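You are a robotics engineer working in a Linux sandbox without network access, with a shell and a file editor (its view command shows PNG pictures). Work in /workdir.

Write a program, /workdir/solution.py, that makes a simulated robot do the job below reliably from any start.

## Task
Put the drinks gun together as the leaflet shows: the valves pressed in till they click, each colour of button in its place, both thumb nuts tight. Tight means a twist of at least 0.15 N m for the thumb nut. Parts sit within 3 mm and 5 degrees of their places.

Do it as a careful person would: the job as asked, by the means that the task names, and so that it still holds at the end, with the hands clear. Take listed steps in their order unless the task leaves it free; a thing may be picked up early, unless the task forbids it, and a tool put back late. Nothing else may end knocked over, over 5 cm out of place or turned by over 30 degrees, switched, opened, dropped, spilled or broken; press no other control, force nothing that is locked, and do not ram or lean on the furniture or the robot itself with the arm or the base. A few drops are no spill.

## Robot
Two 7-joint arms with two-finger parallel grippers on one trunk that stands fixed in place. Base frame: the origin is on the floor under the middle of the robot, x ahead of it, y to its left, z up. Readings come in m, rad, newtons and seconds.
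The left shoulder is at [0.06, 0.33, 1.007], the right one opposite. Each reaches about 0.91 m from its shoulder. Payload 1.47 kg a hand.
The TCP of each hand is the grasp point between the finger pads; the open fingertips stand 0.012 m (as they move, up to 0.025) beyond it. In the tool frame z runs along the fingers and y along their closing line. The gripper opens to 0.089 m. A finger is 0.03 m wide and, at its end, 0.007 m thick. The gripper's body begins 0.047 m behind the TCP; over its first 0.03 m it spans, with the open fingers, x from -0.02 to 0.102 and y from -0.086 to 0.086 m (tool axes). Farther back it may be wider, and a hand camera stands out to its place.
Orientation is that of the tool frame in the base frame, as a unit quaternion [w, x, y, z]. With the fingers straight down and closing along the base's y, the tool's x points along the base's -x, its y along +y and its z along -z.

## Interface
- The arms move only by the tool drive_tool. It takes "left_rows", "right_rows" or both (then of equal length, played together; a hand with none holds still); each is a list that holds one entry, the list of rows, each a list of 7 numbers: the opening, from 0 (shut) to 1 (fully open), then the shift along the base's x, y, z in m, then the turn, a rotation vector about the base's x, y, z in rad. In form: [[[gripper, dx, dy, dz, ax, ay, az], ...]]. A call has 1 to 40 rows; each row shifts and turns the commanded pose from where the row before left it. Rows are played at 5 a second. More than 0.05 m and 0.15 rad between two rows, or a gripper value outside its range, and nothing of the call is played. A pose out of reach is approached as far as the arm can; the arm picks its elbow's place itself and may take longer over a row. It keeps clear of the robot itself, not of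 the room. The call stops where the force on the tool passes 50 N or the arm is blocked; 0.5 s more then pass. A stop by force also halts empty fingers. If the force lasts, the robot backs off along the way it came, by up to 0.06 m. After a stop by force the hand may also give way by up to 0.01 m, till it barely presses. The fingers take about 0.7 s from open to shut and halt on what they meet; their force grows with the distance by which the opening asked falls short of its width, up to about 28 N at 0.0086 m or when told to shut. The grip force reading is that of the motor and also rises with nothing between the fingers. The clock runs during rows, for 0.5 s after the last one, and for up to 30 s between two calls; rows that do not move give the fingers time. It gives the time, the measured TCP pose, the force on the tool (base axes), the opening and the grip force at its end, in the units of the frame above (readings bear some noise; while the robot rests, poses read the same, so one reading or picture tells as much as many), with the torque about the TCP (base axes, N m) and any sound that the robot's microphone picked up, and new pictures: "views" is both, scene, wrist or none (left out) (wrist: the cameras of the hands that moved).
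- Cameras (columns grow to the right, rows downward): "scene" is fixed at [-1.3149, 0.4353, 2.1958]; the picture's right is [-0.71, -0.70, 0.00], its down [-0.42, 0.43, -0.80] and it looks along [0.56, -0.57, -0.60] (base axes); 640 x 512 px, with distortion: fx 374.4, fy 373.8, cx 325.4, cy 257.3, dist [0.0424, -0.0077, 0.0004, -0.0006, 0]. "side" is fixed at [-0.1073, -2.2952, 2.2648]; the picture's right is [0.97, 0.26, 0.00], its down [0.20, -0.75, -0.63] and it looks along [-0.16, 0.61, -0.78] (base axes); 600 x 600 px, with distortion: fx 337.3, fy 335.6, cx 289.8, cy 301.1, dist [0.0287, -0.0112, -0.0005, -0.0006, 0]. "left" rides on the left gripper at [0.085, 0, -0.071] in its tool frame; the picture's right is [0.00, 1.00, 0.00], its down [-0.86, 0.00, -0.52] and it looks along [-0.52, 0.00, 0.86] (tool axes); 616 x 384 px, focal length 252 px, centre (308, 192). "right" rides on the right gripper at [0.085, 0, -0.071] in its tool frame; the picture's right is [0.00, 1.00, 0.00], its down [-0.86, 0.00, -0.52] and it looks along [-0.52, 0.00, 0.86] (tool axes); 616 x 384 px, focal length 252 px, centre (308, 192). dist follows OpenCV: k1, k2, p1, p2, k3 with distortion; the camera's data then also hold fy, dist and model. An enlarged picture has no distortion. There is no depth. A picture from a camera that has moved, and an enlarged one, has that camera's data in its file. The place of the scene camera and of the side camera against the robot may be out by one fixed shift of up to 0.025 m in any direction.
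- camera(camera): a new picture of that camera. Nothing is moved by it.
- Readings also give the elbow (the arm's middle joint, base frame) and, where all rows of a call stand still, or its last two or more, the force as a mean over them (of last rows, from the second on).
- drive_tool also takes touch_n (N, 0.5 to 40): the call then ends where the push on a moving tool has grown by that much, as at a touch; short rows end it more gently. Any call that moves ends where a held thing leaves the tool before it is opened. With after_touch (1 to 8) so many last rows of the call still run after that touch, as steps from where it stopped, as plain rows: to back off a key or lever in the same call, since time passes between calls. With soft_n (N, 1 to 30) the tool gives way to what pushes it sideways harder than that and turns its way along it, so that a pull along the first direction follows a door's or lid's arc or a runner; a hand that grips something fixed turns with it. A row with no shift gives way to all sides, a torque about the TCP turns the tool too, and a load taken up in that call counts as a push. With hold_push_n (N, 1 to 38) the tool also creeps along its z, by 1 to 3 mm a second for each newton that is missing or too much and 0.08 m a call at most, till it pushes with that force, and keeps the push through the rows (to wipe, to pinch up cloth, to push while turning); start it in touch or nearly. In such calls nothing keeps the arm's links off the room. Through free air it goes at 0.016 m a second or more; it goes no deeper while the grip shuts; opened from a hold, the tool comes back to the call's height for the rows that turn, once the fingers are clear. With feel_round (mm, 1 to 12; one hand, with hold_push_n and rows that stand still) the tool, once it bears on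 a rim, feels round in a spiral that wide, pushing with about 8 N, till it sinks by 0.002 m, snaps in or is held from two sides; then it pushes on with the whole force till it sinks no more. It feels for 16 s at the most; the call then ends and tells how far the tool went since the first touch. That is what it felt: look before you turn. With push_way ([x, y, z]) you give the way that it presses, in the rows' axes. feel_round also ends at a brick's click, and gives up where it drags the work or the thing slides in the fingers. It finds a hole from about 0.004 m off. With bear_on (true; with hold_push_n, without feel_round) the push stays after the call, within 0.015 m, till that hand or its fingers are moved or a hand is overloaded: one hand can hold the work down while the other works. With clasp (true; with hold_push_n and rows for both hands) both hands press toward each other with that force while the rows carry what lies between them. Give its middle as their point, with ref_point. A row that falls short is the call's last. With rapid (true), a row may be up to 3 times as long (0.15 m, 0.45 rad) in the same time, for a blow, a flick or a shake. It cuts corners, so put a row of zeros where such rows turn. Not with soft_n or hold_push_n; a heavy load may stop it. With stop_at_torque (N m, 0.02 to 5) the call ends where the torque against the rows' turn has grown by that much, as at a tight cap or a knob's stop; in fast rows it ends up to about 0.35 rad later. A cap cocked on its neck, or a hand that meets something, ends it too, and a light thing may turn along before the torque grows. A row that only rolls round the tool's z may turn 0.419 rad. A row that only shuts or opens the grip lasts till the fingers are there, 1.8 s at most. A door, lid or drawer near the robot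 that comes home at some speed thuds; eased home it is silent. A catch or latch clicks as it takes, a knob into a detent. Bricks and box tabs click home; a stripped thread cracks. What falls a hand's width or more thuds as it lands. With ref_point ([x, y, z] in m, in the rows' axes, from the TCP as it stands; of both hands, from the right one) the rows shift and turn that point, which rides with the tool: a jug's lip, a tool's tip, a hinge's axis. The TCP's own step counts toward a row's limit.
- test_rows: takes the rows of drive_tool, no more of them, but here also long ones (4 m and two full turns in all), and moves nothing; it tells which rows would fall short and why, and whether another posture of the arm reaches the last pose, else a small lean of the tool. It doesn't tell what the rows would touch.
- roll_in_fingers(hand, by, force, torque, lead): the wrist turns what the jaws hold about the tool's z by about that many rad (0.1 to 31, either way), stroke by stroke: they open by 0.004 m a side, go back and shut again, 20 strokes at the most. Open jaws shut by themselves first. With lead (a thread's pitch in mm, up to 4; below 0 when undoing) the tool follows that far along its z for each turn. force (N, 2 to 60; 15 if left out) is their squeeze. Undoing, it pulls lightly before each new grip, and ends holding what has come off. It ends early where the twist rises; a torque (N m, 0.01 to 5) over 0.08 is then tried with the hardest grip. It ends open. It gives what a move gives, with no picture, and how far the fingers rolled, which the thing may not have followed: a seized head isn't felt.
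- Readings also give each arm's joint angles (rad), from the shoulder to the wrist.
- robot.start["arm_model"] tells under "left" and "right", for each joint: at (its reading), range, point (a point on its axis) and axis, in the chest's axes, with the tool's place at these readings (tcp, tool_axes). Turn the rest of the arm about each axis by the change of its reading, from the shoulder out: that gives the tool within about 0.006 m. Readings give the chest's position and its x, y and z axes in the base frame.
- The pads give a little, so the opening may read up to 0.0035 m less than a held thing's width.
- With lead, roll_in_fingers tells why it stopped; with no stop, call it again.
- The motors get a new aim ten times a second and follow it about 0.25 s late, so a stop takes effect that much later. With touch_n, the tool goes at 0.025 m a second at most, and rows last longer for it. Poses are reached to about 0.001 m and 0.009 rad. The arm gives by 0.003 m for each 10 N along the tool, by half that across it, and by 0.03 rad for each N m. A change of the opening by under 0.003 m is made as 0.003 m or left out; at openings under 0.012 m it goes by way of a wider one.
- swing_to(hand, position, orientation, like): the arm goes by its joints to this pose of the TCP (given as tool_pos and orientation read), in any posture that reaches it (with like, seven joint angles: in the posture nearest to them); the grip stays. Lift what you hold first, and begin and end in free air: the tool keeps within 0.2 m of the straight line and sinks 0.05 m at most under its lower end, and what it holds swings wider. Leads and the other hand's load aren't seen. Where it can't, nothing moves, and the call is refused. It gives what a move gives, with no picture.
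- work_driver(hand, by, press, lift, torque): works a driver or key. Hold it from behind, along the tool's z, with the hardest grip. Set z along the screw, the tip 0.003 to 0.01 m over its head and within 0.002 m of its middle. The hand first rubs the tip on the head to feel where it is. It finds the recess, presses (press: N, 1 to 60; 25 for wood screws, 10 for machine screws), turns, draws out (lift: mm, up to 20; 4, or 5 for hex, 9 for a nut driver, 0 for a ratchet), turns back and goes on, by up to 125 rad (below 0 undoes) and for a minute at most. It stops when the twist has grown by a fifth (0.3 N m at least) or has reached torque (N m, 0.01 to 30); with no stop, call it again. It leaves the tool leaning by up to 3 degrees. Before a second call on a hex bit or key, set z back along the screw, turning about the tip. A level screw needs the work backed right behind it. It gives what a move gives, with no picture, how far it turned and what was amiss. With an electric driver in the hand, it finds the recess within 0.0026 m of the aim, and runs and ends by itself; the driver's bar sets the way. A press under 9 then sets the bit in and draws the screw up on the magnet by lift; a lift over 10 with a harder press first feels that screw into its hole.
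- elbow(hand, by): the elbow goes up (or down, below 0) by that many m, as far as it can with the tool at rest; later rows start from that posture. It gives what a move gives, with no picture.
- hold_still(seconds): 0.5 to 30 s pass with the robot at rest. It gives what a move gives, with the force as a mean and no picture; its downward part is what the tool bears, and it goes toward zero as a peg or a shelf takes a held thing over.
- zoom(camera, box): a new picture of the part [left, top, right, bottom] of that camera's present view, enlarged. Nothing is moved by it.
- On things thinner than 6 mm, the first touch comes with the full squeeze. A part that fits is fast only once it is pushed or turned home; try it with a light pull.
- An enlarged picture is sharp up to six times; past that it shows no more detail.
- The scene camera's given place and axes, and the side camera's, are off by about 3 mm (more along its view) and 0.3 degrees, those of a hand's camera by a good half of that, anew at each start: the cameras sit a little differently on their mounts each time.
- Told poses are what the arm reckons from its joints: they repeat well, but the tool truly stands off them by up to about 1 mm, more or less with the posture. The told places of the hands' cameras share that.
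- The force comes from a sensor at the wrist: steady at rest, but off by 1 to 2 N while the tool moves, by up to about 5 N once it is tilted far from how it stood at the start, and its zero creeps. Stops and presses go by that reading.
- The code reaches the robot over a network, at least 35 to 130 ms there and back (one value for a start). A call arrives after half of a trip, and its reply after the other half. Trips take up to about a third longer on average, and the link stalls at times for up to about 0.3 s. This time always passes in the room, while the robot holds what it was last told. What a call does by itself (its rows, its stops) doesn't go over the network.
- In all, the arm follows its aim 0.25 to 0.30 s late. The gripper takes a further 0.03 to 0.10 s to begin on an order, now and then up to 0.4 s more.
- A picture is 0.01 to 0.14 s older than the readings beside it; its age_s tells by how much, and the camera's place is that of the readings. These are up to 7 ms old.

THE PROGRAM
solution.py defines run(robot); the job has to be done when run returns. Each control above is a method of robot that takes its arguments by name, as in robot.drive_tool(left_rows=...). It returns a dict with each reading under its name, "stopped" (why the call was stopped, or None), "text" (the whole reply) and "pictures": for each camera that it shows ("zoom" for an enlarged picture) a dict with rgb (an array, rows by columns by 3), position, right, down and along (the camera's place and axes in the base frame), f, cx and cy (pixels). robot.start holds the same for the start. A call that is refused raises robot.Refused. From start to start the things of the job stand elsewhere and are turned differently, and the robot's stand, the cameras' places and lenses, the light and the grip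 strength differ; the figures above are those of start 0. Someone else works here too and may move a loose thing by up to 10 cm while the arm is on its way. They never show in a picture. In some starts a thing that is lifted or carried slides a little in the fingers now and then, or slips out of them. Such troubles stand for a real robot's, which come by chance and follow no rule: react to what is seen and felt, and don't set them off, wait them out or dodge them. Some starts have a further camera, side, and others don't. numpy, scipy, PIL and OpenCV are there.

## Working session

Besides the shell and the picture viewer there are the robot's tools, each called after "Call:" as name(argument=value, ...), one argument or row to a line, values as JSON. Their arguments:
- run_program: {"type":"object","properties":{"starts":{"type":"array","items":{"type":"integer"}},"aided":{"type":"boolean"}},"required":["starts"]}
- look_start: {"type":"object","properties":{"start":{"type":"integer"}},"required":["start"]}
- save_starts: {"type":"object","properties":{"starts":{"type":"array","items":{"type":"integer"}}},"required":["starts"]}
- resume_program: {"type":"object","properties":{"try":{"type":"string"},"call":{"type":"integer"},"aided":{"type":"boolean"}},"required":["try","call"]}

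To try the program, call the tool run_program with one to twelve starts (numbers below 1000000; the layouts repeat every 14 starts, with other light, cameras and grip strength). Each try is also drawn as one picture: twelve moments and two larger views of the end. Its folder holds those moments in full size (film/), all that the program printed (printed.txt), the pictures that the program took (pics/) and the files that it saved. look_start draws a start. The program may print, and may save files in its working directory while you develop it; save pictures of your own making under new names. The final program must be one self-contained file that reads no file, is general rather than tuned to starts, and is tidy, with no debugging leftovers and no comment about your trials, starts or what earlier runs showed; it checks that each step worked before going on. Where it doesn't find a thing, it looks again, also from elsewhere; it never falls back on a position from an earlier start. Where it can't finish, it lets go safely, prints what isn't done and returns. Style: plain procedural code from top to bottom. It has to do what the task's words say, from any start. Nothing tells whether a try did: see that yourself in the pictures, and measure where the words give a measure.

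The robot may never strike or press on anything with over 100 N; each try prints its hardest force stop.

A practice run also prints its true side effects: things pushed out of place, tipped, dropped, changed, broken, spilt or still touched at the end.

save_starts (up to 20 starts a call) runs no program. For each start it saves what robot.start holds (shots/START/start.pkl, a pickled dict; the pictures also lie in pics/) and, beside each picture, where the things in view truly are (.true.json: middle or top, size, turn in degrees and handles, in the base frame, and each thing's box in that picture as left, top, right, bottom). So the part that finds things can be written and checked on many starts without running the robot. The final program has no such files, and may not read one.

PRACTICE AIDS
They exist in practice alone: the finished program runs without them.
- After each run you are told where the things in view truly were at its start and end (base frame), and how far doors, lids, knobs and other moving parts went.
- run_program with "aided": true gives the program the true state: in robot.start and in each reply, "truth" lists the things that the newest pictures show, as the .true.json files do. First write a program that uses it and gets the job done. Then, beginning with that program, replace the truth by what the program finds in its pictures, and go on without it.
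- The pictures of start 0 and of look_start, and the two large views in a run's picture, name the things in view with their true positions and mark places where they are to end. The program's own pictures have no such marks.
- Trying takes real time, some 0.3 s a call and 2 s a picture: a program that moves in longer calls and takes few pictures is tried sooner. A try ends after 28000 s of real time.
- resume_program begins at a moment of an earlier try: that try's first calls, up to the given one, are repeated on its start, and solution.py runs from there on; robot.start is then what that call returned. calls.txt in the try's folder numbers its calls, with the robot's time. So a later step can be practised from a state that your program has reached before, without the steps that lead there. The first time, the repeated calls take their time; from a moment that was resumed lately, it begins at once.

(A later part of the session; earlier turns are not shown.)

Call:
run_program(
  starts=[100,101,102,103,104,105,106,107,108,109,110,111],
)

```text
start 100: the program ran to its end; ended at 678 s after 471 calls; force stops 0; side effects: none; picture: runs/053_start100/film.png
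truly, at the start (base frame, m): red button middle [0.649, -0.148, 0.738], turned -98.0 degrees; yellow button middle [0.566, -0.196, 0.738], turned -73.0 degrees; green button middle [0.606, -0.048, 0.738], turned -119.0 degrees; orange button middle [0.554, -0.078, 0.738], turned -68.0 degrees; white button middle [0.638, -0.108, 0.738], turned -73.0 degrees; blue button middle [0.697, -0.11, 0.738], turned -84.0 degrees; retainer plate middle [0.719, 0.118, 0.744], turned -88.0 degrees; face plate middle [0.792, -0.116, 0.747], turned -91.0 degrees; valve cartridge middle [0.528, 0.203, 0.749], turned -63.0 degrees; valve cartridge middle [0.547, 0.166, 0.749], turned -63.0 degrees; valve cartridge middle [0.566, 0.129, 0.749], turned -63.0 degrees; valve cartridge middle [0.565, 0.222, 0.749], turned -63.0 degrees; valve cartridge middle [0.584, 0.185, 0.749], turned -63.0 degrees; valve cartridge middle [0.603, 0.148, 0.749], turned -63.0 degrees; thumb nut middle [0.685, 0.235, 0.741], turned -69.0 degrees; thumb nut middle [0.811, -0.186, 0.741], turned -57.0 degrees
truly, at the end (base frame, m): red button middle [0.78, 0.027, 0.82], turned -88.0 degrees; yellow button middle [0.78, 0.002, 0.82], turned -91.0 degrees; green button middle [0.755, 0.028, 0.819], turned -140.0 degrees; orange button middle [0.755, 0.002, 0.819], turned -95.0 degrees; white button middle [0.73, 0.028, 0.819], turned -88.0 degrees; blue button middle [0.73, 0.003, 0.819], turned -93.0 degrees; retainer plate middle [0.755, 0.015, 0.806], turned -91.0 degrees; face plate middle [0.755, 0.015, 0.814], turned -91.0 degrees; valve cartridge middle [0.755, 0.027, 0.803], turned -78.0 degrees; valve cartridge middle [0.78, 0.002, 0.804], turned -93.0 degrees; valve cartridge middle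 [0.78, 0.027, 0.804], turned -64.0 degrees; valve cartridge middle [0.73, 0.002, 0.803], turned -93.0 degrees; valve cartridge middle [0.73, 0.027, 0.803], turned -64.0 degrees; valve cartridge middle [0.755, 0.002, 0.803], turned -78.0 degrees; thumb nut middle [0.806, 0.014, 0.83], turned -101.0 degrees; thumb nut middle [0.704, 0.015, 0.83], turned -43.0 degrees
The drinks gun is put together.

start 101: the program ran to its end; ended at 853 s after 594 calls; force stops 0; side effects: none; picture: runs/053_start101/film.png
truly, at the start (base frame, m): red button middle [0.583, -0.043, 0.738], turned -66.0 degrees; yellow button middle [0.51, -0.148, 0.738], turned -100.0 degrees; green button middle [0.653, -0.144, 0.738], turned -87.0 degrees; orange button middle [0.55, -0.12, 0.738], turned -106.0 degrees; white button middle [0.673, -0.041, 0.738], turned -73.0 degrees; blue button middle [0.601, -0.137, 0.738], turned -106.0 degrees; retainer plate middle [0.783, 0.126, 0.744], turned -82.0 degrees; face plate middle [0.772, -0.093, 0.747], turned -98.0 degrees; valve cartridge middle [0.626, 0.238, 0.749], turned -88.0 degrees; valve cartridge middle [0.628, 0.196, 0.749], turned -88.0 degrees; valve cartridge middle [0.629, 0.154, 0.749], turned -88.0 degrees; valve cartridge middle [0.668, 0.239, 0.749], turned -88.0 degrees; valve cartridge middle [0.67, 0.198, 0.749], turned -88.0 degrees; valve cartridge middle [0.671, 0.156, 0.749], turned -88.0 degrees; thumb nut middle [0.77, 0.232, 0.741], turned -78.0 degrees; thumb nut middle [0.7, -0.177, 0.741], turned -79.0 degrees
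truly, at the end (base frame, m): red button middle [0.78, 0.027, 0.819], turned -87.0 degrees; yellow button middle [0.78, 0.002, 0.819], turned -112.0 degrees; green button middle [0.755, 0.027, 0.819], turned -90.0 degrees; orange button middle [0.755, 0.002, 0.819], turned -105.0 degrees; white button middle [0.73, 0.027, 0.819], turned -93.0 degrees; blue button middle [0.729, 0.003, 0.819], turned -92.0 degrees; retainer plate middle [0.755, 0.015, 0.806], turned -91.0 degrees; face plate middle [0.755, 0.015, 0.814], turned -91.0 degrees; valve cartridge middle [0.755, 0.002, 0.803], turned -103.0 degrees; valve cartridge middle [0.78, 0.002, 0.803], turned -102.0 degrees; valve cartridge middle [0.78, 0.027, 0.803], turned -87.0 degrees; valve cartridge middle [0.73, 0.002, 0.803], turned -118.0 degrees; valve cartridge middle [0.73, 0.027, 0.803], turned -88.0 degrees; valve cartridge middle [0.755, 0.027, 0.803], turned -87.0 degrees; thumb nut middle [0.806, 0.014, 0.83], turned -139.0 degrees; thumb nut middle [0.704, 0.015, 0.83], turned -98.0 degrees
nut: it would not go into its place
The drinks gun is put together.

start 102: the program ran to its end; ended at 722 s after 537 calls; force stops 0; side effects: none; picture: runs/053_start102/film.png
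truly, at the start (base frame, m): red button middle [0.675, -0.13, 0.738], turned -101.0 degrees; yellow button middle [0.591, -0.173, 0.738], turned -111.0 degrees; green button middle [0.683, -0.07, 0.738], turned -80.0 degrees; orange button middle [0.526, -0.086, 0.738], turned -100.0 degrees; white button middle [0.624, -0.058, 0.738], turned -117.0 degrees; blue button middle [0.655, -0.175, 0.738], turned -74.0 degrees; retainer plate middle [0.755, 0.132, 0.744], turned -87.0 degrees; face plate middle [0.782, -0.103, 0.747], turned -74.0 degrees; valve cartridge middle [0.592, 0.213, 0.749], turned -86.0 degrees; valve cartridge middle [0.595, 0.172, 0.749], turned -86.0 degrees; valve cartridge middle [0.598, 0.13, 0.749], turned -86.0 degrees; valve cartridge middle [0.634, 0.217, 0.749], turned -86.0 degrees; valve cartridge middle [0.637, 0.175, 0.749], turned -86.0 degrees; valve cartridge middle [0.64, 0.133, 0.749], turned -86.0 degrees; thumb nut middle [0.748, 0.213, 0.741], turned -94.0 degrees; thumb nut middle [0.77, -0.195, 0.741], turned -82.0 degrees
truly, at the end (base frame, m): red button middle [0.78, 0.027, 0.819], turned -87.0 degrees; yellow button middle [0.78, 0.002, 0.82], turned -96.0 degrees; green button middle [0.755, 0.028, 0.819], turned -90.0 degrees; orange button middle [0.755, 0.002, 0.819], turned -103.0 degrees; white button middle [0.73, 0.028, 0.82], turned -87.0 degrees; blue button middle [0.73, 0.003, 0.819], turned -94.0 degrees; retainer plate middle [0.755, 0.015, 0.806], turned -91.0 degrees; face plate middle [0.755, 0.015, 0.814], turned -91.0 degrees; valve cartridge middle [0.78, 0.027, 0.804], turned -103.0 degrees; valve cartridge middle [0.78, 0.002, 0.804], turned -100.0 degrees; valve cartridge middle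 [0.755, 0.027, 0.803], turned -86.0 degrees; valve cartridge middle [0.755, 0.002, 0.803], turned -116.0 degrees; valve cartridge middle [0.73, 0.027, 0.804], turned -87.0 degrees; valve cartridge middle [0.73, 0.002, 0.803], turned -100.0 degrees; thumb nut middle [0.806, 0.014, 0.83], turned -142.0 degrees; thumb nut middle [0.704, 0.015, 0.83], turned -55.0 degrees
yellow button: the fingers did not shut on it
The drinks gun is put together.

start 103: the program ran to its end; ended at 762 s after 543 calls; force stops 0; side effects: none; picture: runs/053_start103/film.png
truly, at the start (base frame, m): red button middle [0.539, -0.061, 0.738], turned -67.0 degrees; yellow button middle [0.656, -0.142, 0.738], turned -73.0 degrees; green button middle [0.589, -0.084, 0.738], turned -102.0 degrees; orange button middle [0.524, -0.146, 0.738], turned -122.0 degrees; white button middle [0.651, -0.093, 0.738], turned -73.0 degrees; blue button middle [0.7, -0.04, 0.738], turned -95.0 degrees; retainer plate middle [0.718, 0.123, 0.744], turned -103.0 degrees; face plate middle [0.746, -0.113, 0.747], turned -90.0 degrees; valve cartridge middle [0.569, 0.199, 0.749], turned -102.0 degrees; valve cartridge middle [0.56, 0.158, 0.749], turned -102.0 degrees; valve cartridge middle [0.551, 0.117, 0.749], turned -102.0 degrees; valve cartridge middle [0.61, 0.19, 0.749], turned -102.0 degrees; valve cartridge middle [0.601, 0.149, 0.749], turned -102.0 degrees; valve cartridge middle [0.592, 0.108, 0.749], turned -102.0 degrees; thumb nut middle [0.749, 0.208, 0.741], turned -89.0 degrees; thumb nut middle [0.705, -0.186, 0.741], turned -100.0 degrees
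truly, at the end (base frame, m): red button middle [0.78, 0.027, 0.82], turned -99.0 degrees; yellow button middle [0.779, 0.002, 0.819], turned -97.0 degrees; green button middle [0.755, 0.027, 0.819], turned -95.0 degrees; orange button middle [0.754, 0.002, 0.82], turned -97.0 degrees; white button middle [0.73, 0.027, 0.819], turned -89.0 degrees; blue button middle [0.729, 0.002, 0.819], turned -91.0 degrees; retainer plate middle [0.755, 0.015, 0.806], turned -91.0 degrees; face plate middle [0.755, 0.015, 0.814], turned -91.0 degrees; valve cartridge middle [0.73, 0.028, 0.803], turned -118.0 degrees; valve cartridge middle [0.755, 0.028, 0.803], turned -103.0 degrees; valve cartridge middle [0.78, 0.027, 0.804], turned -103.0 degrees; valve cartridge middle [0.73, 0.003, 0.803], turned -119.0 degrees; valve cartridge middle [0.755, 0.002, 0.804], turned -118.0 degrees; valve cartridge middle [0.78, 0.002, 0.803], turned -119.0 degrees; thumb nut middle [0.806, 0.015, 0.83], turned -122.0 degrees; thumb nut middle [0.704, 0.015, 0.83], turned -89.0 degrees
The drinks gun is put together.

start 104: the program ran to its end; ended at 685 s after 498 calls; force stops 0; side effects: none; picture: runs/053_start104/film.png
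truly, at the start (base frame, m): red button middle [0.54, -0.077, 0.738], turned -81.0 degrees; yellow button middle [0.562, -0.189, 0.738], turned -56.0 degrees; green button middle [0.586, -0.094, 0.738], turned -77.0 degrees; orange button middle [0.632, -0.189, 0.738], turned -69.0 degrees; white button middle [0.652, -0.096, 0.738], turned -73.0 degrees; blue button middle [0.578, -0.132, 0.738], turned -92.0 degrees; retainer plate middle [0.694, 0.118, 0.744], turned -75.0 degrees; face plate middle [0.759, -0.097, 0.747], turned -89.0 degrees; valve cartridge middle [0.522, 0.196, 0.749], turned -81.0 degrees; valve cartridge middle [0.528, 0.155, 0.749], turned -81.0 degrees; valve cartridge middle [0.535, 0.113, 0.749], turned -81.0 degrees; valve cartridge middle [0.563, 0.203, 0.749], turned -81.0 degrees; valve cartridge middle [0.57, 0.161, 0.749], turned -81.0 degrees; valve cartridge middle [0.577, 0.12, 0.749], turned -81.0 degrees; thumb nut middle [0.665, 0.206, 0.741], turned -120.0 degrees; thumb nut middle [0.756, -0.167, 0.741], turned -109.0 degrees
truly, at the end (base frame, m): red button middle [0.78, 0.027, 0.819], turned -80.0 degrees; yellow button middle [0.779, 0.002, 0.819], turned -99.0 degrees; green button middle [0.755, 0.027, 0.819], turned -88.0 degrees; orange button middle [0.754, 0.002, 0.819], turned -96.0 degrees; white button middle [0.73, 0.027, 0.819], turned -79.0 degrees; blue button middle [0.729, 0.002, 0.82], turned -92.0 degrees; retainer plate middle [0.755, 0.015, 0.806], turned -91.0 degrees; face plate middle [0.755, 0.014, 0.814], turned -90.0 degrees; valve cartridge middle [0.78, 0.027, 0.803], turned -81.0 degrees; valve cartridge middle [0.78, 0.002, 0.803], turned -96.0 degrees; valve cartridge middle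 [0.755, 0.002, 0.803], turned -96.0 degrees; valve cartridge middle [0.755, 0.027, 0.803], turned -82.0 degrees; valve cartridge middle [0.73, 0.027, 0.803], turned -81.0 degrees; valve cartridge middle [0.73, 0.002, 0.804], turned -96.0 degrees; thumb nut middle [0.806, 0.014, 0.83], turned -152.0 degrees; thumb nut middle [0.704, 0.015, 0.83], turned -113.0 degrees
The drinks gun is put together.

start 105: the program ran to its end; ended at 757 s after 544 calls; force stops 0; side effects: none; picture: runs/053_start105/film.png
truly, at the start (base frame, m): red button middle [0.637, -0.132, 0.738], turned -81.0 degrees; yellow button middle [0.549, -0.162, 0.738], turned -79.0 degrees; green button middle [0.583, -0.056, 0.738], turned -95.0 degrees; orange button middle [0.754, -0.199, 0.738], turned -108.0 degrees; white button middle [0.633, -0.068, 0.738], turned -96.0 degrees; blue button middle [0.62, -0.191, 0.738], turned -101.0 degrees; retainer plate middle [0.777, 0.129, 0.744], turned -87.0 degrees; face plate middle [0.742, -0.1, 0.747], turned -101.0 degrees; valve cartridge middle [0.618, 0.251, 0.749], turned -90.0 degrees; valve cartridge middle [0.618, 0.209, 0.749], turned -90.0 degrees; valve cartridge middle [0.618, 0.167, 0.749], turned -90.0 degrees; valve cartridge middle [0.66, 0.251, 0.749], turned -90.0 degrees; valve cartridge middle [0.66, 0.209, 0.749], turned -90.0 degrees; valve cartridge middle [0.66, 0.167, 0.749], turned -90.0 degrees; thumb nut middle [0.66, 0.091, 0.741], turned -124.0 degrees; thumb nut middle [0.703, -0.185, 0.741], turned -124.0 degrees
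truly, at the end (base frame, m): red button middle [0.78, 0.027, 0.819], turned -72.0 degrees; yellow button middle [0.78, 0.003, 0.82], turned -93.0 degrees; green button middle [0.755, 0.028, 0.82], turned -90.0 degrees; orange button middle [0.755, 0.003, 0.82], turned -94.0 degrees; white button middle [0.73, 0.028, 0.82], turned -90.0 degrees; blue button middle [0.729, 0.003, 0.82], turned -91.0 degrees; retainer plate middle [0.755, 0.015, 0.806], turned -91.0 degrees; face plate middle [0.755, 0.015, 0.814], turned -91.0 degrees; valve cartridge middle [0.78, 0.027, 0.803], turned -166.0 degrees; valve cartridge middle [0.78, 0.002, 0.804], turned -120.0 degrees; valve cartridge middle [0.755, 0.027, 0.804], turned -92.0 degrees; valve cartridge middle [0.755, 0.002, 0.804], turned -121.0 degrees; valve cartridge middle [0.73, 0.027, 0.804], turned -90.0 degrees; valve cartridge middle [0.73, 0.002, 0.804], turned -106.0 degrees; thumb nut middle [0.806, 0.014, 0.83], turned -140.0 degrees; thumb nut middle [0.704, 0.015, 0.83], turned -128.0 degrees
The drinks gun is put together.

start 106: the program ran to its end; ended at 680 s after 493 calls; force stops 0; side effects: none; picture: runs/053_start106/film.png
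truly, at the start (base frame, m): red button middle [0.689, -0.184, 0.738], turned -68.0 degrees; yellow button middle [0.544, -0.092, 0.738], turned -108.0 degrees; green button middle [0.668, -0.145, 0.738], turned -92.0 degrees; orange button middle [0.607, -0.174, 0.738], turned -98.0 degrees; white button middle [0.631, -0.053, 0.738], turned -95.0 degrees; blue button middle [0.641, -0.102, 0.738], turned -97.0 degrees; retainer plate middle [0.761, 0.114, 0.744], turned -78.0 degrees; face plate middle [0.778, -0.087, 0.747], turned -74.0 degrees; valve cartridge middle [0.577, 0.226, 0.749], turned -75.0 degrees; valve cartridge middle [0.588, 0.186, 0.749], turned -75.0 degrees; valve cartridge middle [0.599, 0.145, 0.749], turned -75.0 degrees; valve cartridge middle [0.618, 0.237, 0.749], turned -75.0 degrees; valve cartridge middle [0.629, 0.197, 0.749], turned -75.0 degrees; valve cartridge middle [0.64, 0.156, 0.749], turned -75.0 degrees; thumb nut middle [0.711, 0.193, 0.741], turned -101.0 degrees; thumb nut middle [0.729, -0.162, 0.741], turned -92.0 degrees
truly, at the end (base frame, m): red button middle [0.78, 0.028, 0.819], turned -91.0 degrees; yellow button middle [0.779, 0.002, 0.82], turned -80.0 degrees; green button middle [0.755, 0.028, 0.819], turned -98.0 degrees; orange button middle [0.755, 0.003, 0.819], turned -94.0 degrees; white button middle [0.73, 0.028, 0.82], turned -93.0 degrees; blue button middle [0.73, 0.003, 0.82], turned -97.0 degrees; retainer plate middle [0.755, 0.015, 0.806], turned -91.0 degrees; face plate middle [0.754, 0.015, 0.814], turned -91.0 degrees; valve cartridge middle [0.755, 0.003, 0.803], turned -105.0 degrees; valve cartridge middle [0.78, 0.002, 0.804], turned -89.0 degrees; valve cartridge middle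 [0.78, 0.027, 0.803], turned -75.0 degrees; valve cartridge middle [0.73, 0.003, 0.804], turned -105.0 degrees; valve cartridge middle [0.73, 0.028, 0.804], turned -75.0 degrees; valve cartridge middle [0.755, 0.027, 0.803], turned -75.0 degrees; thumb nut middle [0.806, 0.015, 0.83], turned -148.0 degrees; thumb nut middle [0.704, 0.015, 0.83], turned -95.0 degrees
The drinks gun is put together.

start 107: the program ran to its end; ended at 674 s after 497 calls; force stops 0; side effects: none; picture: runs/053_start107/film.png
truly, at the start (base frame, m): red button middle [0.649, -0.138, 0.738], turned -91.0 degrees; yellow button middle [0.547, -0.164, 0.738], turned -112.0 degrees; green button middle [0.534, -0.077, 0.738], turned -86.0 degrees; orange button middle [0.615, -0.19, 0.738], turned -101.0 degrees; white button middle [0.623, -0.059, 0.738], turned -113.0 degrees; blue button middle [0.583, -0.086, 0.738], turned -94.0 degrees; retainer plate middle [0.766, 0.135, 0.744], turned -101.0 degrees; face plate middle [0.754, -0.097, 0.747], turned -85.0 degrees; valve cartridge middle [0.614, 0.207, 0.749], turned -115.0 degrees; valve cartridge middle [0.597, 0.169, 0.749], turned -115.0 degrees; valve cartridge middle [0.579, 0.131, 0.749], turned -115.0 degrees; valve cartridge middle [0.652, 0.19, 0.749], turned -115.0 degrees; valve cartridge middle [0.635, 0.151, 0.749], turned -115.0 degrees; valve cartridge middle [0.617, 0.113, 0.749], turned -115.0 degrees; thumb nut middle [0.758, 0.212, 0.741], turned -121.0 degrees; thumb nut middle [0.686, -0.189, 0.741], turned -81.0 degrees
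truly, at the end (base frame, m): red button middle [0.78, 0.027, 0.819], turned -80.0 degrees; yellow button middle [0.78, 0.002, 0.819], turned -99.0 degrees; green button middle [0.755, 0.028, 0.819], turned -83.0 degrees; orange button middle [0.755, 0.003, 0.819], turned -99.0 degrees; white button middle [0.73, 0.028, 0.819], turned -83.0 degrees; blue button middle [0.729, 0.003, 0.819], turned -87.0 degrees; retainer plate middle [0.755, 0.015, 0.806], turned -91.0 degrees; face plate middle [0.755, 0.015, 0.814], turned -91.0 degrees; valve cartridge middle [0.755, 0.027, 0.803], turned -115.0 degrees; valve cartridge middle [0.78, 0.002, 0.803], turned -130.0 degrees; valve cartridge middle [0.78, 0.027, 0.803], turned -114.0 degrees; valve cartridge middle [0.73, 0.002, 0.803], turned -145.0 degrees; valve cartridge middle [0.73, 0.027, 0.803], turned -116.0 degrees; valve cartridge middle [0.755, 0.002, 0.803], turned -130.0 degrees; thumb nut middle [0.806, 0.014, 0.83], turned -151.0 degrees; thumb nut middle [0.704, 0.015, 0.83], turned -98.0 degrees
The drinks gun is put together.

start 108: the program ran to its end; ended at 763 s after 522 calls; force stops 0; side effects: none; picture: runs/053_start108/film.png
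truly, at the start (base frame, m): red button middle [0.636, -0.136, 0.738], turned -111.0 degrees; yellow button middle [0.51, -0.053, 0.738], turned -83.0 degrees; green button middle [0.602, -0.043, 0.738], turned -57.0 degrees; orange button middle [0.529, -0.159, 0.738], turned -63.0 degrees; white button middle [0.644, -0.076, 0.738], turned -103.0 degrees; blue button middle [0.677, -0.201, 0.738], turned -90.0 degrees; retainer plate middle [0.774, 0.114, 0.744], turned -92.0 degrees; face plate middle [0.759, -0.088, 0.747], turned -101.0 degrees; valve cartridge middle [0.614, 0.178, 0.749], turned -82.0 degrees; valve cartridge middle [0.62, 0.137, 0.749], turned -82.0 degrees; valve cartridge middle [0.626, 0.095, 0.749], turned -82.0 degrees; valve cartridge middle [0.656, 0.184, 0.749], turned -82.0 degrees; valve cartridge middle [0.662, 0.143, 0.749], turned -82.0 degrees; valve cartridge middle [0.668, 0.101, 0.749], turned -82.0 degrees; thumb nut middle [0.767, 0.243, 0.741], turned -88.0 degrees; thumb nut middle [0.723, -0.191, 0.741], turned -85.0 degrees
truly, at the end (base frame, m): red button middle [0.78, 0.027, 0.82], turned -79.0 degrees; yellow button middle [0.78, 0.003, 0.819], turned -103.0 degrees; green button middle [0.755, 0.028, 0.819], turned -95.0 degrees; orange button middle [0.755, 0.003, 0.819], turned -105.0 degrees; white button middle [0.73, 0.028, 0.819], turned -87.0 degrees; blue button middle [0.73, 0.003, 0.819], turned -104.0 degrees; retainer plate middle [0.755, 0.015, 0.806], turned -91.0 degrees; face plate middle [0.755, 0.015, 0.814], turned -91.0 degrees; valve cartridge middle [0.755, 0.002, 0.803], turned -96.0 degrees; valve cartridge middle [0.78, 0.002, 0.803], turned -96.0 degrees; valve cartridge middle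 [0.78, 0.027, 0.804], turned -52.0 degrees; valve cartridge middle [0.73, 0.002, 0.803], turned -95.0 degrees; valve cartridge middle [0.73, 0.027, 0.803], turned -82.0 degrees; valve cartridge middle [0.755, 0.027, 0.803], turned -66.0 degrees; thumb nut middle [0.806, 0.014, 0.83], turned -166.0 degrees; thumb nut middle [0.704, 0.015, 0.83], turned -89.0 degrees
The drinks gun is put together.

start 109: the program ran to its end; ended at 692 s after 500 calls; force stops 0; side effects: none; picture: runs/053_start109/film.png
truly, at the start (base frame, m): red button middle [0.552, -0.097, 0.738], turned -79.0 degrees; yellow button middle [0.526, -0.17, 0.738], turned -94.0 degrees; green button middle [0.518, 0.027, 0.738], turned -111.0 degrees; orange button middle [0.631, -0.196, 0.738], turned -66.0 degrees; white button middle [0.628, -0.053, 0.738], turned -95.0 degrees; blue button middle [0.586, -0.146, 0.738], turned -118.0 degrees; retainer plate middle [0.782, 0.118, 0.744], turned -77.0 degrees; face plate middle [0.756, -0.102, 0.747], turned -74.0 degrees; valve cartridge middle [0.577, 0.22, 0.749], turned -115.0 degrees; valve cartridge middle [0.559, 0.182, 0.749], turned -115.0 degrees; valve cartridge middle [0.541, 0.144, 0.749], turned -115.0 degrees; valve cartridge middle [0.615, 0.202, 0.749], turned -115.0 degrees; valve cartridge middle [0.597, 0.164, 0.749], turned -115.0 degrees; valve cartridge middle [0.579, 0.126, 0.749], turned -115.0 degrees; thumb nut middle [0.677, 0.113, 0.741], turned -98.0 degrees; thumb nut middle [0.725, -0.193, 0.741], turned -99.0 degrees
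truly, at the end (base frame, m): red button middle [0.78, 0.027, 0.819], turned -93.0 degrees; yellow button middle [0.78, 0.002, 0.82], turned -91.0 degrees; green button middle [0.755, 0.027, 0.82], turned -101.0 degrees; orange button middle [0.755, 0.003, 0.82], turned -95.0 degrees; white button middle [0.73, 0.028, 0.82], turned -96.0 degrees; blue button middle [0.73, 0.003, 0.82], turned -91.0 degrees; retainer plate middle [0.755, 0.014, 0.806], turned -91.0 degrees; face plate middle [0.755, 0.014, 0.814], turned -91.0 degrees; valve cartridge middle [0.73, 0.027, 0.804], turned -132.0 degrees; valve cartridge middle [0.755, 0.027, 0.804], turned -132.0 degrees; valve cartridge middle [0.78, 0.027, 0.803], turned -115.0 degrees; valve cartridge middle [0.73, 0.002, 0.804], turned -131.0 degrees; valve cartridge middle [0.755, 0.002, 0.804], turned -130.0 degrees; valve cartridge middle [0.78, 0.002, 0.804], turned -130.0 degrees; thumb nut middle [0.806, 0.014, 0.83], turned -101.0 degrees; thumb nut middle [0.704, 0.015, 0.83], turned -102.0 degrees
The drinks gun is put together.

start 110: the program ran to its end; ended at 771 s after 564 calls; force stops 0; side effects: none; picture: runs/053_start110/film.png
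truly, at the start (base frame, m): red button middle [0.679, -0.13, 0.738], turned -108.0 degrees; yellow button middle [0.54, -0.086, 0.738], turned -128.0 degrees; green button middle [0.52, -0.02, 0.738], turned -96.0 degrees; orange button middle [0.588, -0.19, 0.738], turned -110.0 degrees; white button middle [0.61, -0.063, 0.738], turned -98.0 degrees; blue button middle [0.68, -0.046, 0.738], turned -93.0 degrees; retainer plate middle [0.755, 0.115, 0.744], turned -103.0 degrees; face plate middle [0.776, -0.107, 0.747], turned -76.0 degrees; valve cartridge middle [0.54, 0.221, 0.749], turned -79.0 degrees; valve cartridge middle [0.548, 0.18, 0.749], turned -79.0 degrees; valve cartridge middle [0.556, 0.139, 0.749], turned -79.0 degrees; valve cartridge middle [0.581, 0.23, 0.749], turned -79.0 degrees; valve cartridge middle [0.589, 0.188, 0.749], turned -79.0 degrees; valve cartridge middle [0.597, 0.147, 0.749], turned -79.0 degrees; thumb nut middle [0.748, 0.216, 0.741], turned -57.0 degrees; thumb nut middle [0.754, -0.2, 0.741], turned -83.0 degrees
truly, at the end (base frame, m): red button middle [0.78, 0.027, 0.82], turned -97.0 degrees; yellow button middle [0.78, 0.002, 0.819], turned -92.0 degrees; green button middle [0.755, 0.027, 0.819], turned -97.0 degrees; orange button middle [0.755, 0.002, 0.819], turned -107.0 degrees; white button middle [0.73, 0.027, 0.819], turned -94.0 degrees; blue button middle [0.73, 0.002, 0.819], turned -101.0 degrees; retainer plate middle [0.755, 0.015, 0.806], turned -91.0 degrees; face plate middle [0.755, 0.014, 0.814], turned -91.0 degrees; valve cartridge middle [0.78, 0.027, 0.804], turned -94.0 degrees; valve cartridge middle [0.78, 0.002, 0.803], turned -93.0 degrees; valve cartridge middle [0.755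, 0.002, 0.803], turned -94.0 degrees; valve cartridge middle [0.755, 0.027, 0.803], turned -94.0 degrees; valve cartridge middle [0.73, 0.027, 0.803], turned -80.0 degrees; valve cartridge middle [0.73, 0.002, 0.803], turned -94.0 degrees; thumb nut middle [0.806, 0.014, 0.83], turned -89.0 degrees; thumb nut middle [0.704, 0.015, 0.83], turned -77.0 degrees
nut: the fingers did not shut on it
The drinks gun is put together.

start 111: the program ran to its end; ended at 845 s after 634 calls; force stops 1, the hardest at 50 N; side effects: none; picture: runs/053_start111/film.png
truly, at the start (base frame, m): red button middle [0.419, 0.322, 0.738], turned -83.0 degrees; yellow button middle [0.556, 0.368, 0.738], turned -37.0 degrees; green button middle [0.349, 0.376, 0.738], turned -61.0 degrees; orange button middle [0.541, 0.264, 0.738], turned -75.0 degrees; white button middle [0.518, 0.426, 0.738], turned -28.0 degrees; blue button middle [0.482, 0.324, 0.738], turned -56.0 degrees; retainer plate middle [0.459, 0.623, 0.744], turned -40.0 degrees; face plate middle [0.618, 0.455, 0.747], turned -45.0 degrees; valve cartridge middle [0.266, 0.542, 0.749], turned -42.0 degrees; valve cartridge middle [0.297, 0.514, 0.749], turned -42.0 degrees; valve cartridge middle [0.329, 0.486, 0.749], turned -42.0 degrees; valve cartridge middle [0.294, 0.573, 0.749], turned -42.0 degrees; valve cartridge middle [0.325, 0.545, 0.749], turned -42.0 degrees; valve cartridge middle [0.357, 0.517, 0.749], turned -42.0 degrees; thumb nut middle [0.299, 0.67, 0.741], turned -24.0 degrees; thumb nut middle [0.666, 0.389, 0.741], turned -40.0 degrees
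truly, at the end (base frame, m): red button middle [0.532, 0.571, 0.82], turned -45.0 degrees; yellow button middle [0.549, 0.553, 0.819], turned -46.0 degrees; green button middle [0.514, 0.553, 0.819], turned -49.0 degrees; orange button middle [0.532, 0.536, 0.82], turned -47.0 degrees; white button middle [0.496, 0.536, 0.819], turned -46.0 degrees; blue button middle [0.514, 0.518, 0.819], turned -46.0 degrees; retainer plate middle [0.523, 0.544, 0.806], turned -45.0 degrees; face plate middle [0.523, 0.545, 0.814], turned -46.0 degrees; valve cartridge middle [0.532, 0.571, 0.804], turned -11.0 degrees; valve cartridge middle [0.55, 0.553, 0.803], turned -11.0 degrees; valve cartridge middle [0.515, 0.553, 0.803], turned 2.0 degrees; valve cartridge middle [0.532, 0.536, 0.804], turned 17.0 degrees; valve cartridge middle [0.497, 0.536, 0.803], turned 2.0 degrees; valve cartridge middle [0.514, 0.518, 0.803], turned -27.0 degrees; thumb nut middle [0.56, 0.58, 0.83], turned -128.0 degrees; thumb nut middle [0.487, 0.509, 0.83], turned -31.0 degrees
white button: the fingers met something on their way to it
The drinks gun is put together.
```

```bash
cd /workdir && ls runs/053_start111 && head -c 1500 runs/053_start111/calls.txt; echo; for s in $(seq 100 111); do f=runs/053_start$s/calls.txt; echo "$s snap=$(grep -ci snap $f) torque=$(grep -ci 'stop_at_torque' $f) thud=$(grep -ci thud $f) left=$(grep -ci 'left the tool' $f) crack=$(grep -ci crack $f)"; done
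```

```text
calls.txt
film
film.png
pics
printed.txt
solution.py
1 3.0 s swing_to
2 5.9 s swing_to
3 6.0 s test_rows
4 8.8 s drive_tool
5 8.8 s zoom
6 9.1 s camera
7 9.6 s test_rows
8 11.6 s drive_tool
9 11.6 s zoom
10 13.2 s test_rows
11 14.6 s drive_tool
12 15.8 s drive_tool
13 17.8 s drive_tool
14 19.0 s drive_tool
15 19.1 s test_rows
16 20.9 s drive_tool
17 21.0 s zoom
18 21.1 s test_rows
19 23.1 s drive_tool
20 23.2 s zoom
21 23.3 s test_rows
22 25.5 s drive_tool
23 25.5 s zoom
24 25.7 s test_rows
25 28.6 s drive_tool
26 28.7 s zoom
27 28.8 s test_rows
28 31.3 s drive_tool
29 31.3 s zoom
30 31.4 s test_rows
31 33.4 s drive_tool
32 33.5 s zoom
33 38.2 s test_rows
34 38.4 s test_rows
35 40.3 s drive_tool
36 40.4 s test_rows
37 42.4 s drive_tool
38 43.6 s drive_tool
39 45.9 s drive_tool
40 47.2 s drive_tool
41 47.4 s test_rows
42 49.3 s drive_tool
43 49.4 s zoom
44 49.6 s test_rows
45 51.8 s drive_tool
46 51.9 s zoom
47 53.0 s drive_tool
48 55.4 s drive_tool
49 56.4 s drive_tool
50 58.4 s drive_tool
51 58.5 s test_rows
52 61.5 s drive_tool
53 61.6 s zoom
54 63.2 s drive_tool
55 65.6 s drive_tool
56 66.9 s drive_tool
57 68.3 s drive_tool
58 69.7 s drive_tool
59 70.7 s drive_tool
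60 71.9 s drive_tool
61 73.1 s drive_tool
62 74.1 s drive_tool
63 75.8 s drive_tool
64 77.2 s drive_tool
65 78.6 s drive_tool
66 80.0 s drive_tool
67 81.3 s drive_tool
68 82.5 s drive_tool
69 82.7 s test_rows
70 84.2 s drive_tool
71 84.3 s zoom
72 84.8 s test_rows
73 84.9 s test_rows
74 87.3 s drive_tool
75 87.3 s zoom
76 88.5 s drive_tool
77 90.7 s drive_tool
78 
100 snap=0 torque=0 thud=0 left=0 crack=0
101 snap=0 torque=0 thud=0 left=0 crack=0
102 snap=0 torque=0 thud=0 left=0 crack=0
103 snap=0 torque=0 thud=0 left=0 crack=0
104 snap=0 torque=0 thud=0 left=0 crack=0
105 snap=0 torque=0 thud=0 left=0 crack=0
106 snap=0 torque=0 thud=0 left=0 crack=0
107 snap=0 torque=0 thud=0 left=0 crack=0
108 snap=0 torque=0 thud=0 left=0 crack=0
109 snap=0 torque=0 thud=0 left=0 crack=0
110 snap=0 torque=0 thud=0 left=0 crack=0
111 snap=0 torque=0 thud=0 left=0 crack=0
```

View /workdir/runs/053_start111/film.png

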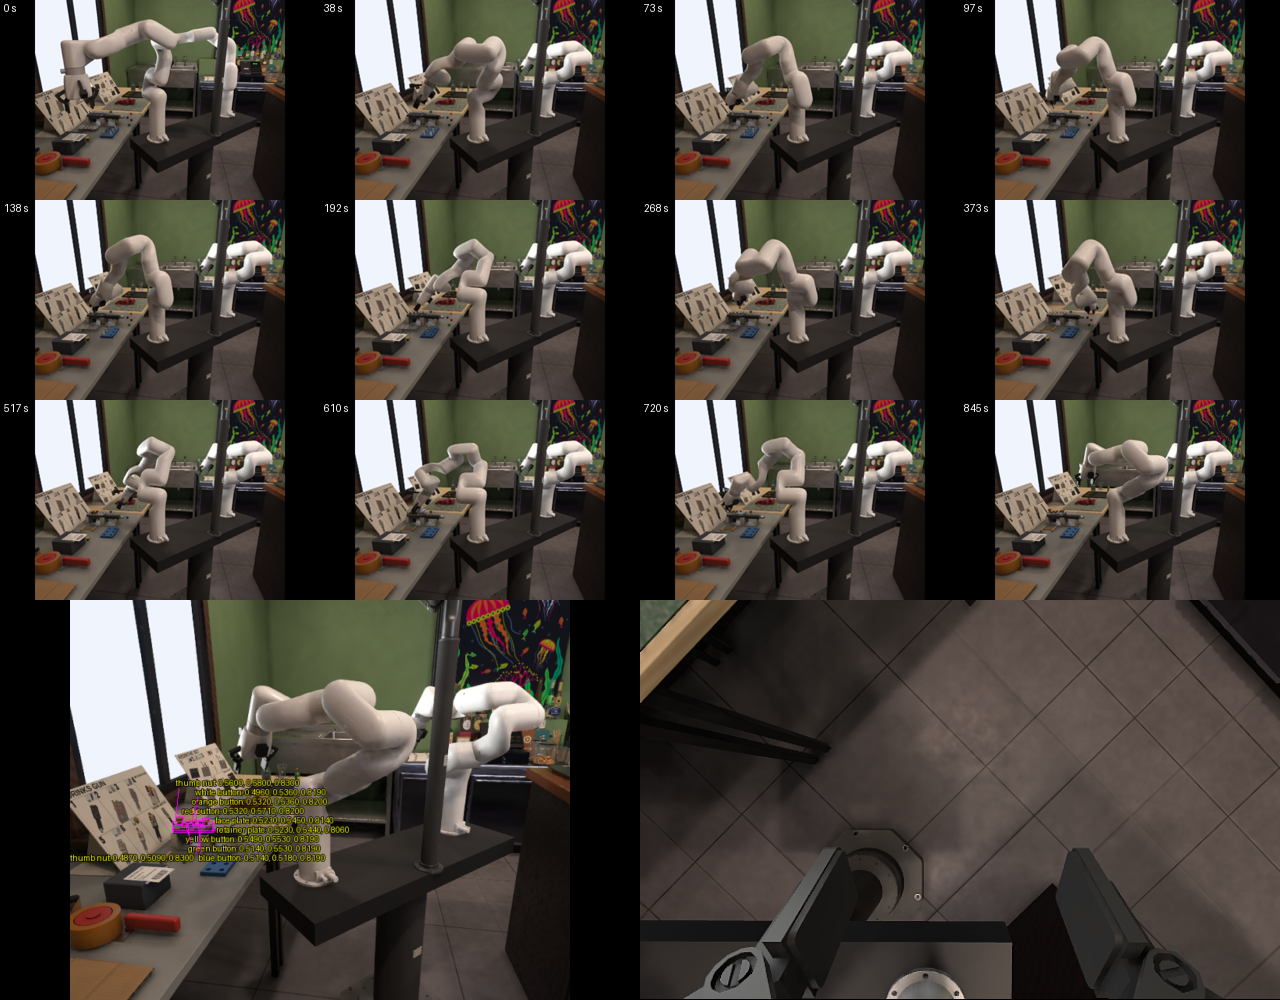

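```bash
cd /workdir && for s in $(seq 100 111); do echo "== $s"; awk 'NF>4' runs/053_start$s/calls.txt | sed 's/^[0-9]* [0-9.]* s //' | sed 's/[0-9.]\+/N/g' | sort | uniq -c; done | head -70; ls runs/053_start111/pics | tail -5; cat t32.py
```

```text
== 100
== 101
== 102
== 103
== 104
== 105
== 106
== 107
== 108
== 109
== 110
== 111
639_zoom.png
647_zoom.json
647_zoom.png
686_zoom.json
686_zoom.png
from dev import *
import sys
def rawpic(run,n,hand='left'):
    d=json.load(open(f'{run}/pics/{n:03d}_zoom.json')); d['rgb']=cv2.imread(f'{run}/pics/{n:03d}_zoom.png')[:,:,::-1]
    p=prepared(d,hand); p.update(opening=0.0887,hand=hand,n=n); return p
if __name__=='__main__':
    run=sys.argv[1]; P=np.array([float(a) for a in sys.argv[2].split(',')]); ims=[]
    for n in sys.argv[3:]:
        p=rawpic(run,int(n)); im=bgr(p); u,v=project(p,P[None])[0]
        cv2.circle(im,(int(np.clip(u,-999,1999)),int(np.clip(v,-999,1999))),40,(255,0,255),1); ims.append(im)
    mont(ims,'pics/m.png',4,False,0.55)
```

```bash
cd /workdir && cat > t40.py <<'EOF'
import glob,cv2,sys,numpy as np
run=sys.argv[1]; ims=[]
for d in sorted(glob.glob(f'runs/{run}_start*')):
    f=sorted(glob.glob(d+'/pics/*_zoom.png'),key=lambda f:int(f.split('/')[-1].split('_')[0]))[-1]
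    im=cv2.imread(f).astype(np.float32); im=np.clip(im*(230/np.percentile(im,99.5)),0,255).astype(np.uint8)
    im=cv2.resize(im,(462,288),interpolation=cv2.INTER_AREA); cv2.putText(im,d.split('start')[-1],(5,20),0,0.7,(0,255,255),2); ims.append(im)
while len(ims)%3: ims.append(0*ims[0])
cv2.imwrite('pics/ends.png',np.vstack([np.hstack(ims[i:i+3]) for i in range(0,len(ims),3)]))
EOF
python3 t40.py 053; for s in 101 102 110 111 103 105 108; do echo $s; ls runs/053_start$s/pics | grep png | tr '\n' ' ' | sed 's/_zoom.png//g'; echo; done
```

```text
101
000_left.png 000_right.png 000_scene.png 000_side.png 006 007_right.png 011 020 024 027 031 034 038 043 047 055 081 086 095 116 121 129 152 157 165 185 189 197 217 221 229 250 256 265 268 276 288 292 299 307 311 319 326 330 338 345 349 357 364 368 376 383 387 394 403 407 410 417 429 433 441 507 511 518 524 530 536 542 547 566 569 572 575 578 581 584 587 599 602 609 647 
102
000_left.png 000_right.png 000_scene.png 000_side.png 006 007_left.png 011 020 024 027 031 034 037 042 045 054 077 082 090 114 119 127 148 152 160 183 187 195 214 218 226 246 250 253 261 273 277 284 293 297 306 309 312 315 318 321 324 328 332 335 343 350 354 362 369 373 381 388 392 399 407 411 418 428 434 442 446 453 464 469 476 515 522 525 532 586 
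110
000_left.png 000_right.png 000_scene.png 000_side.png 006 007_left.png 011 020 024 027 031 034 037 042 046 054 074 078 087 111 115 123 142 146 154 176 180 188 208 212 220 240 244 247 255 268 272 280 288 293 300 309 313 320 329 333 340 348 352 359 368 374 383 386 393 401 405 408 415 427 431 442 445 448 451 454 457 460 463 470 485 488 492 495 502 541 554 557 564 615 
111
000_left.png 000_right.png 000_scene.png 000_side.png 006 007_left.png 011 020 024 027 031 034 037 051 054 063 085 089 098 122 126 134 157 162 170 198 204 207 215 245 249 257 277 281 287 290 297 325 338 342 349 356 363 366 373 381 394 397 405 412 429 432 440 447 453 456 462 465 469 472 475 478 482 485 492 500 513 516 524 532 536 539 546 561 575 583 635 639 647 686 
103
000_left.png 000_right.png 000_scene.png 000_side.png 006 007_right.png 011 020 024 027 031 034 037 042 045 054 077 082 091 116 121 129 152 157 165 184 188 196 218 222 230 249 253 261 275 279 287 294 298 306 318 322 329 337 341 348 356 360 367 376 380 395 398 403 410 417 421 425 432 444 448 455 493 500 508 511 518 526 594 
105
000_left.png 000_right.png 000_scene.png 000_side.png 006 007_left.png 011 020 024 027 031 034 037 042 047 056 080 085 094 115 120 128 148 153 162 185 190 197 217 221 229 249 253 256 264 280 284 292 299 304 311 319 323 330 338 344 353 357 364 372 376 383 392 405 409 416 424 428 431 439 450 455 462 530 534 542 595 
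108
000_left.png 000_right.png 000_scene.png 000_side.png 006 007_right.png 011 020 024 027 031 034 038 043 046 055 076 080 089 112 117 125 146 150 159 179 183 191 212 217 224 244 251 259 262 270 282 286 294 301 305 313 320 325 332 339 344 351 358 363 370 377 381 389 396 400 403 411 427 432 439 509 513 520 573 
```

View /workdir/pics/ends.png

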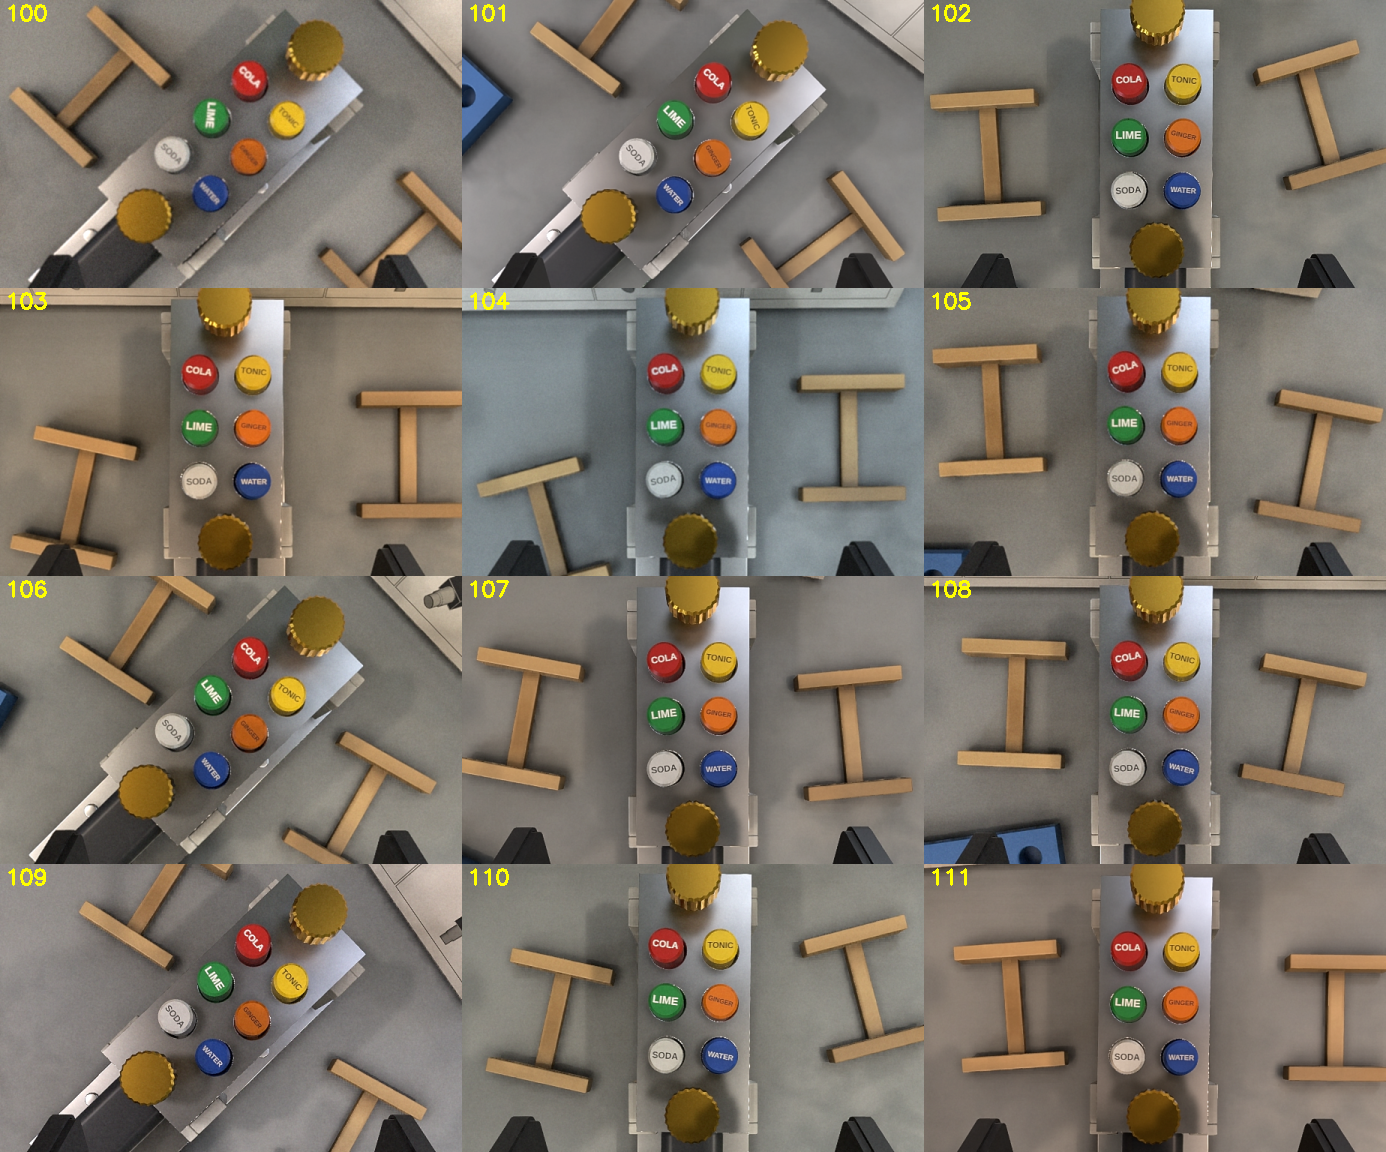

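```bash
cd /workdir && cat > t41.py <<'EOF'
import cv2,sys,numpy as np
ims=[]
for a in sys.argv[3:]:
    s,ns=a.split(':')
    for n in ns.split(','):
        im=cv2.imread(f'runs/{sys.argv[1]}_start{s}/pics/{int(n):03d}_zoom.png').astype(np.float32); im=np.clip(im*(230/np.percentile(im,99.5)),0,255).astype(np.uint8)
        im=cv2.resize(im,(370,230),interpolation=cv2.INTER_AREA); cv2.putText(im,f'{s}:{n}',(5,20),0,0.6,(0,255,255),2); ims.append(im)
while len(ims)%4: ims.append(0*ims[0])
cv2.imwrite(sys.argv[2],np.vstack([np.hstack(ims[i:i+4]) for i in range(0,len(ims),4)]))
EOF
python3 t41.py 053 pics/r1.png 101:511,518,524,530,536,542,547,584,587,599,602,609 102:293,297,306,309,324,328,332,335
python3 t41.py 053 pics/r2.png 110:427,431,442,457,460,463,470,485 111:429,432,440,447,453,456,478,482,485,492,500,513
```

```text
(no output)
```

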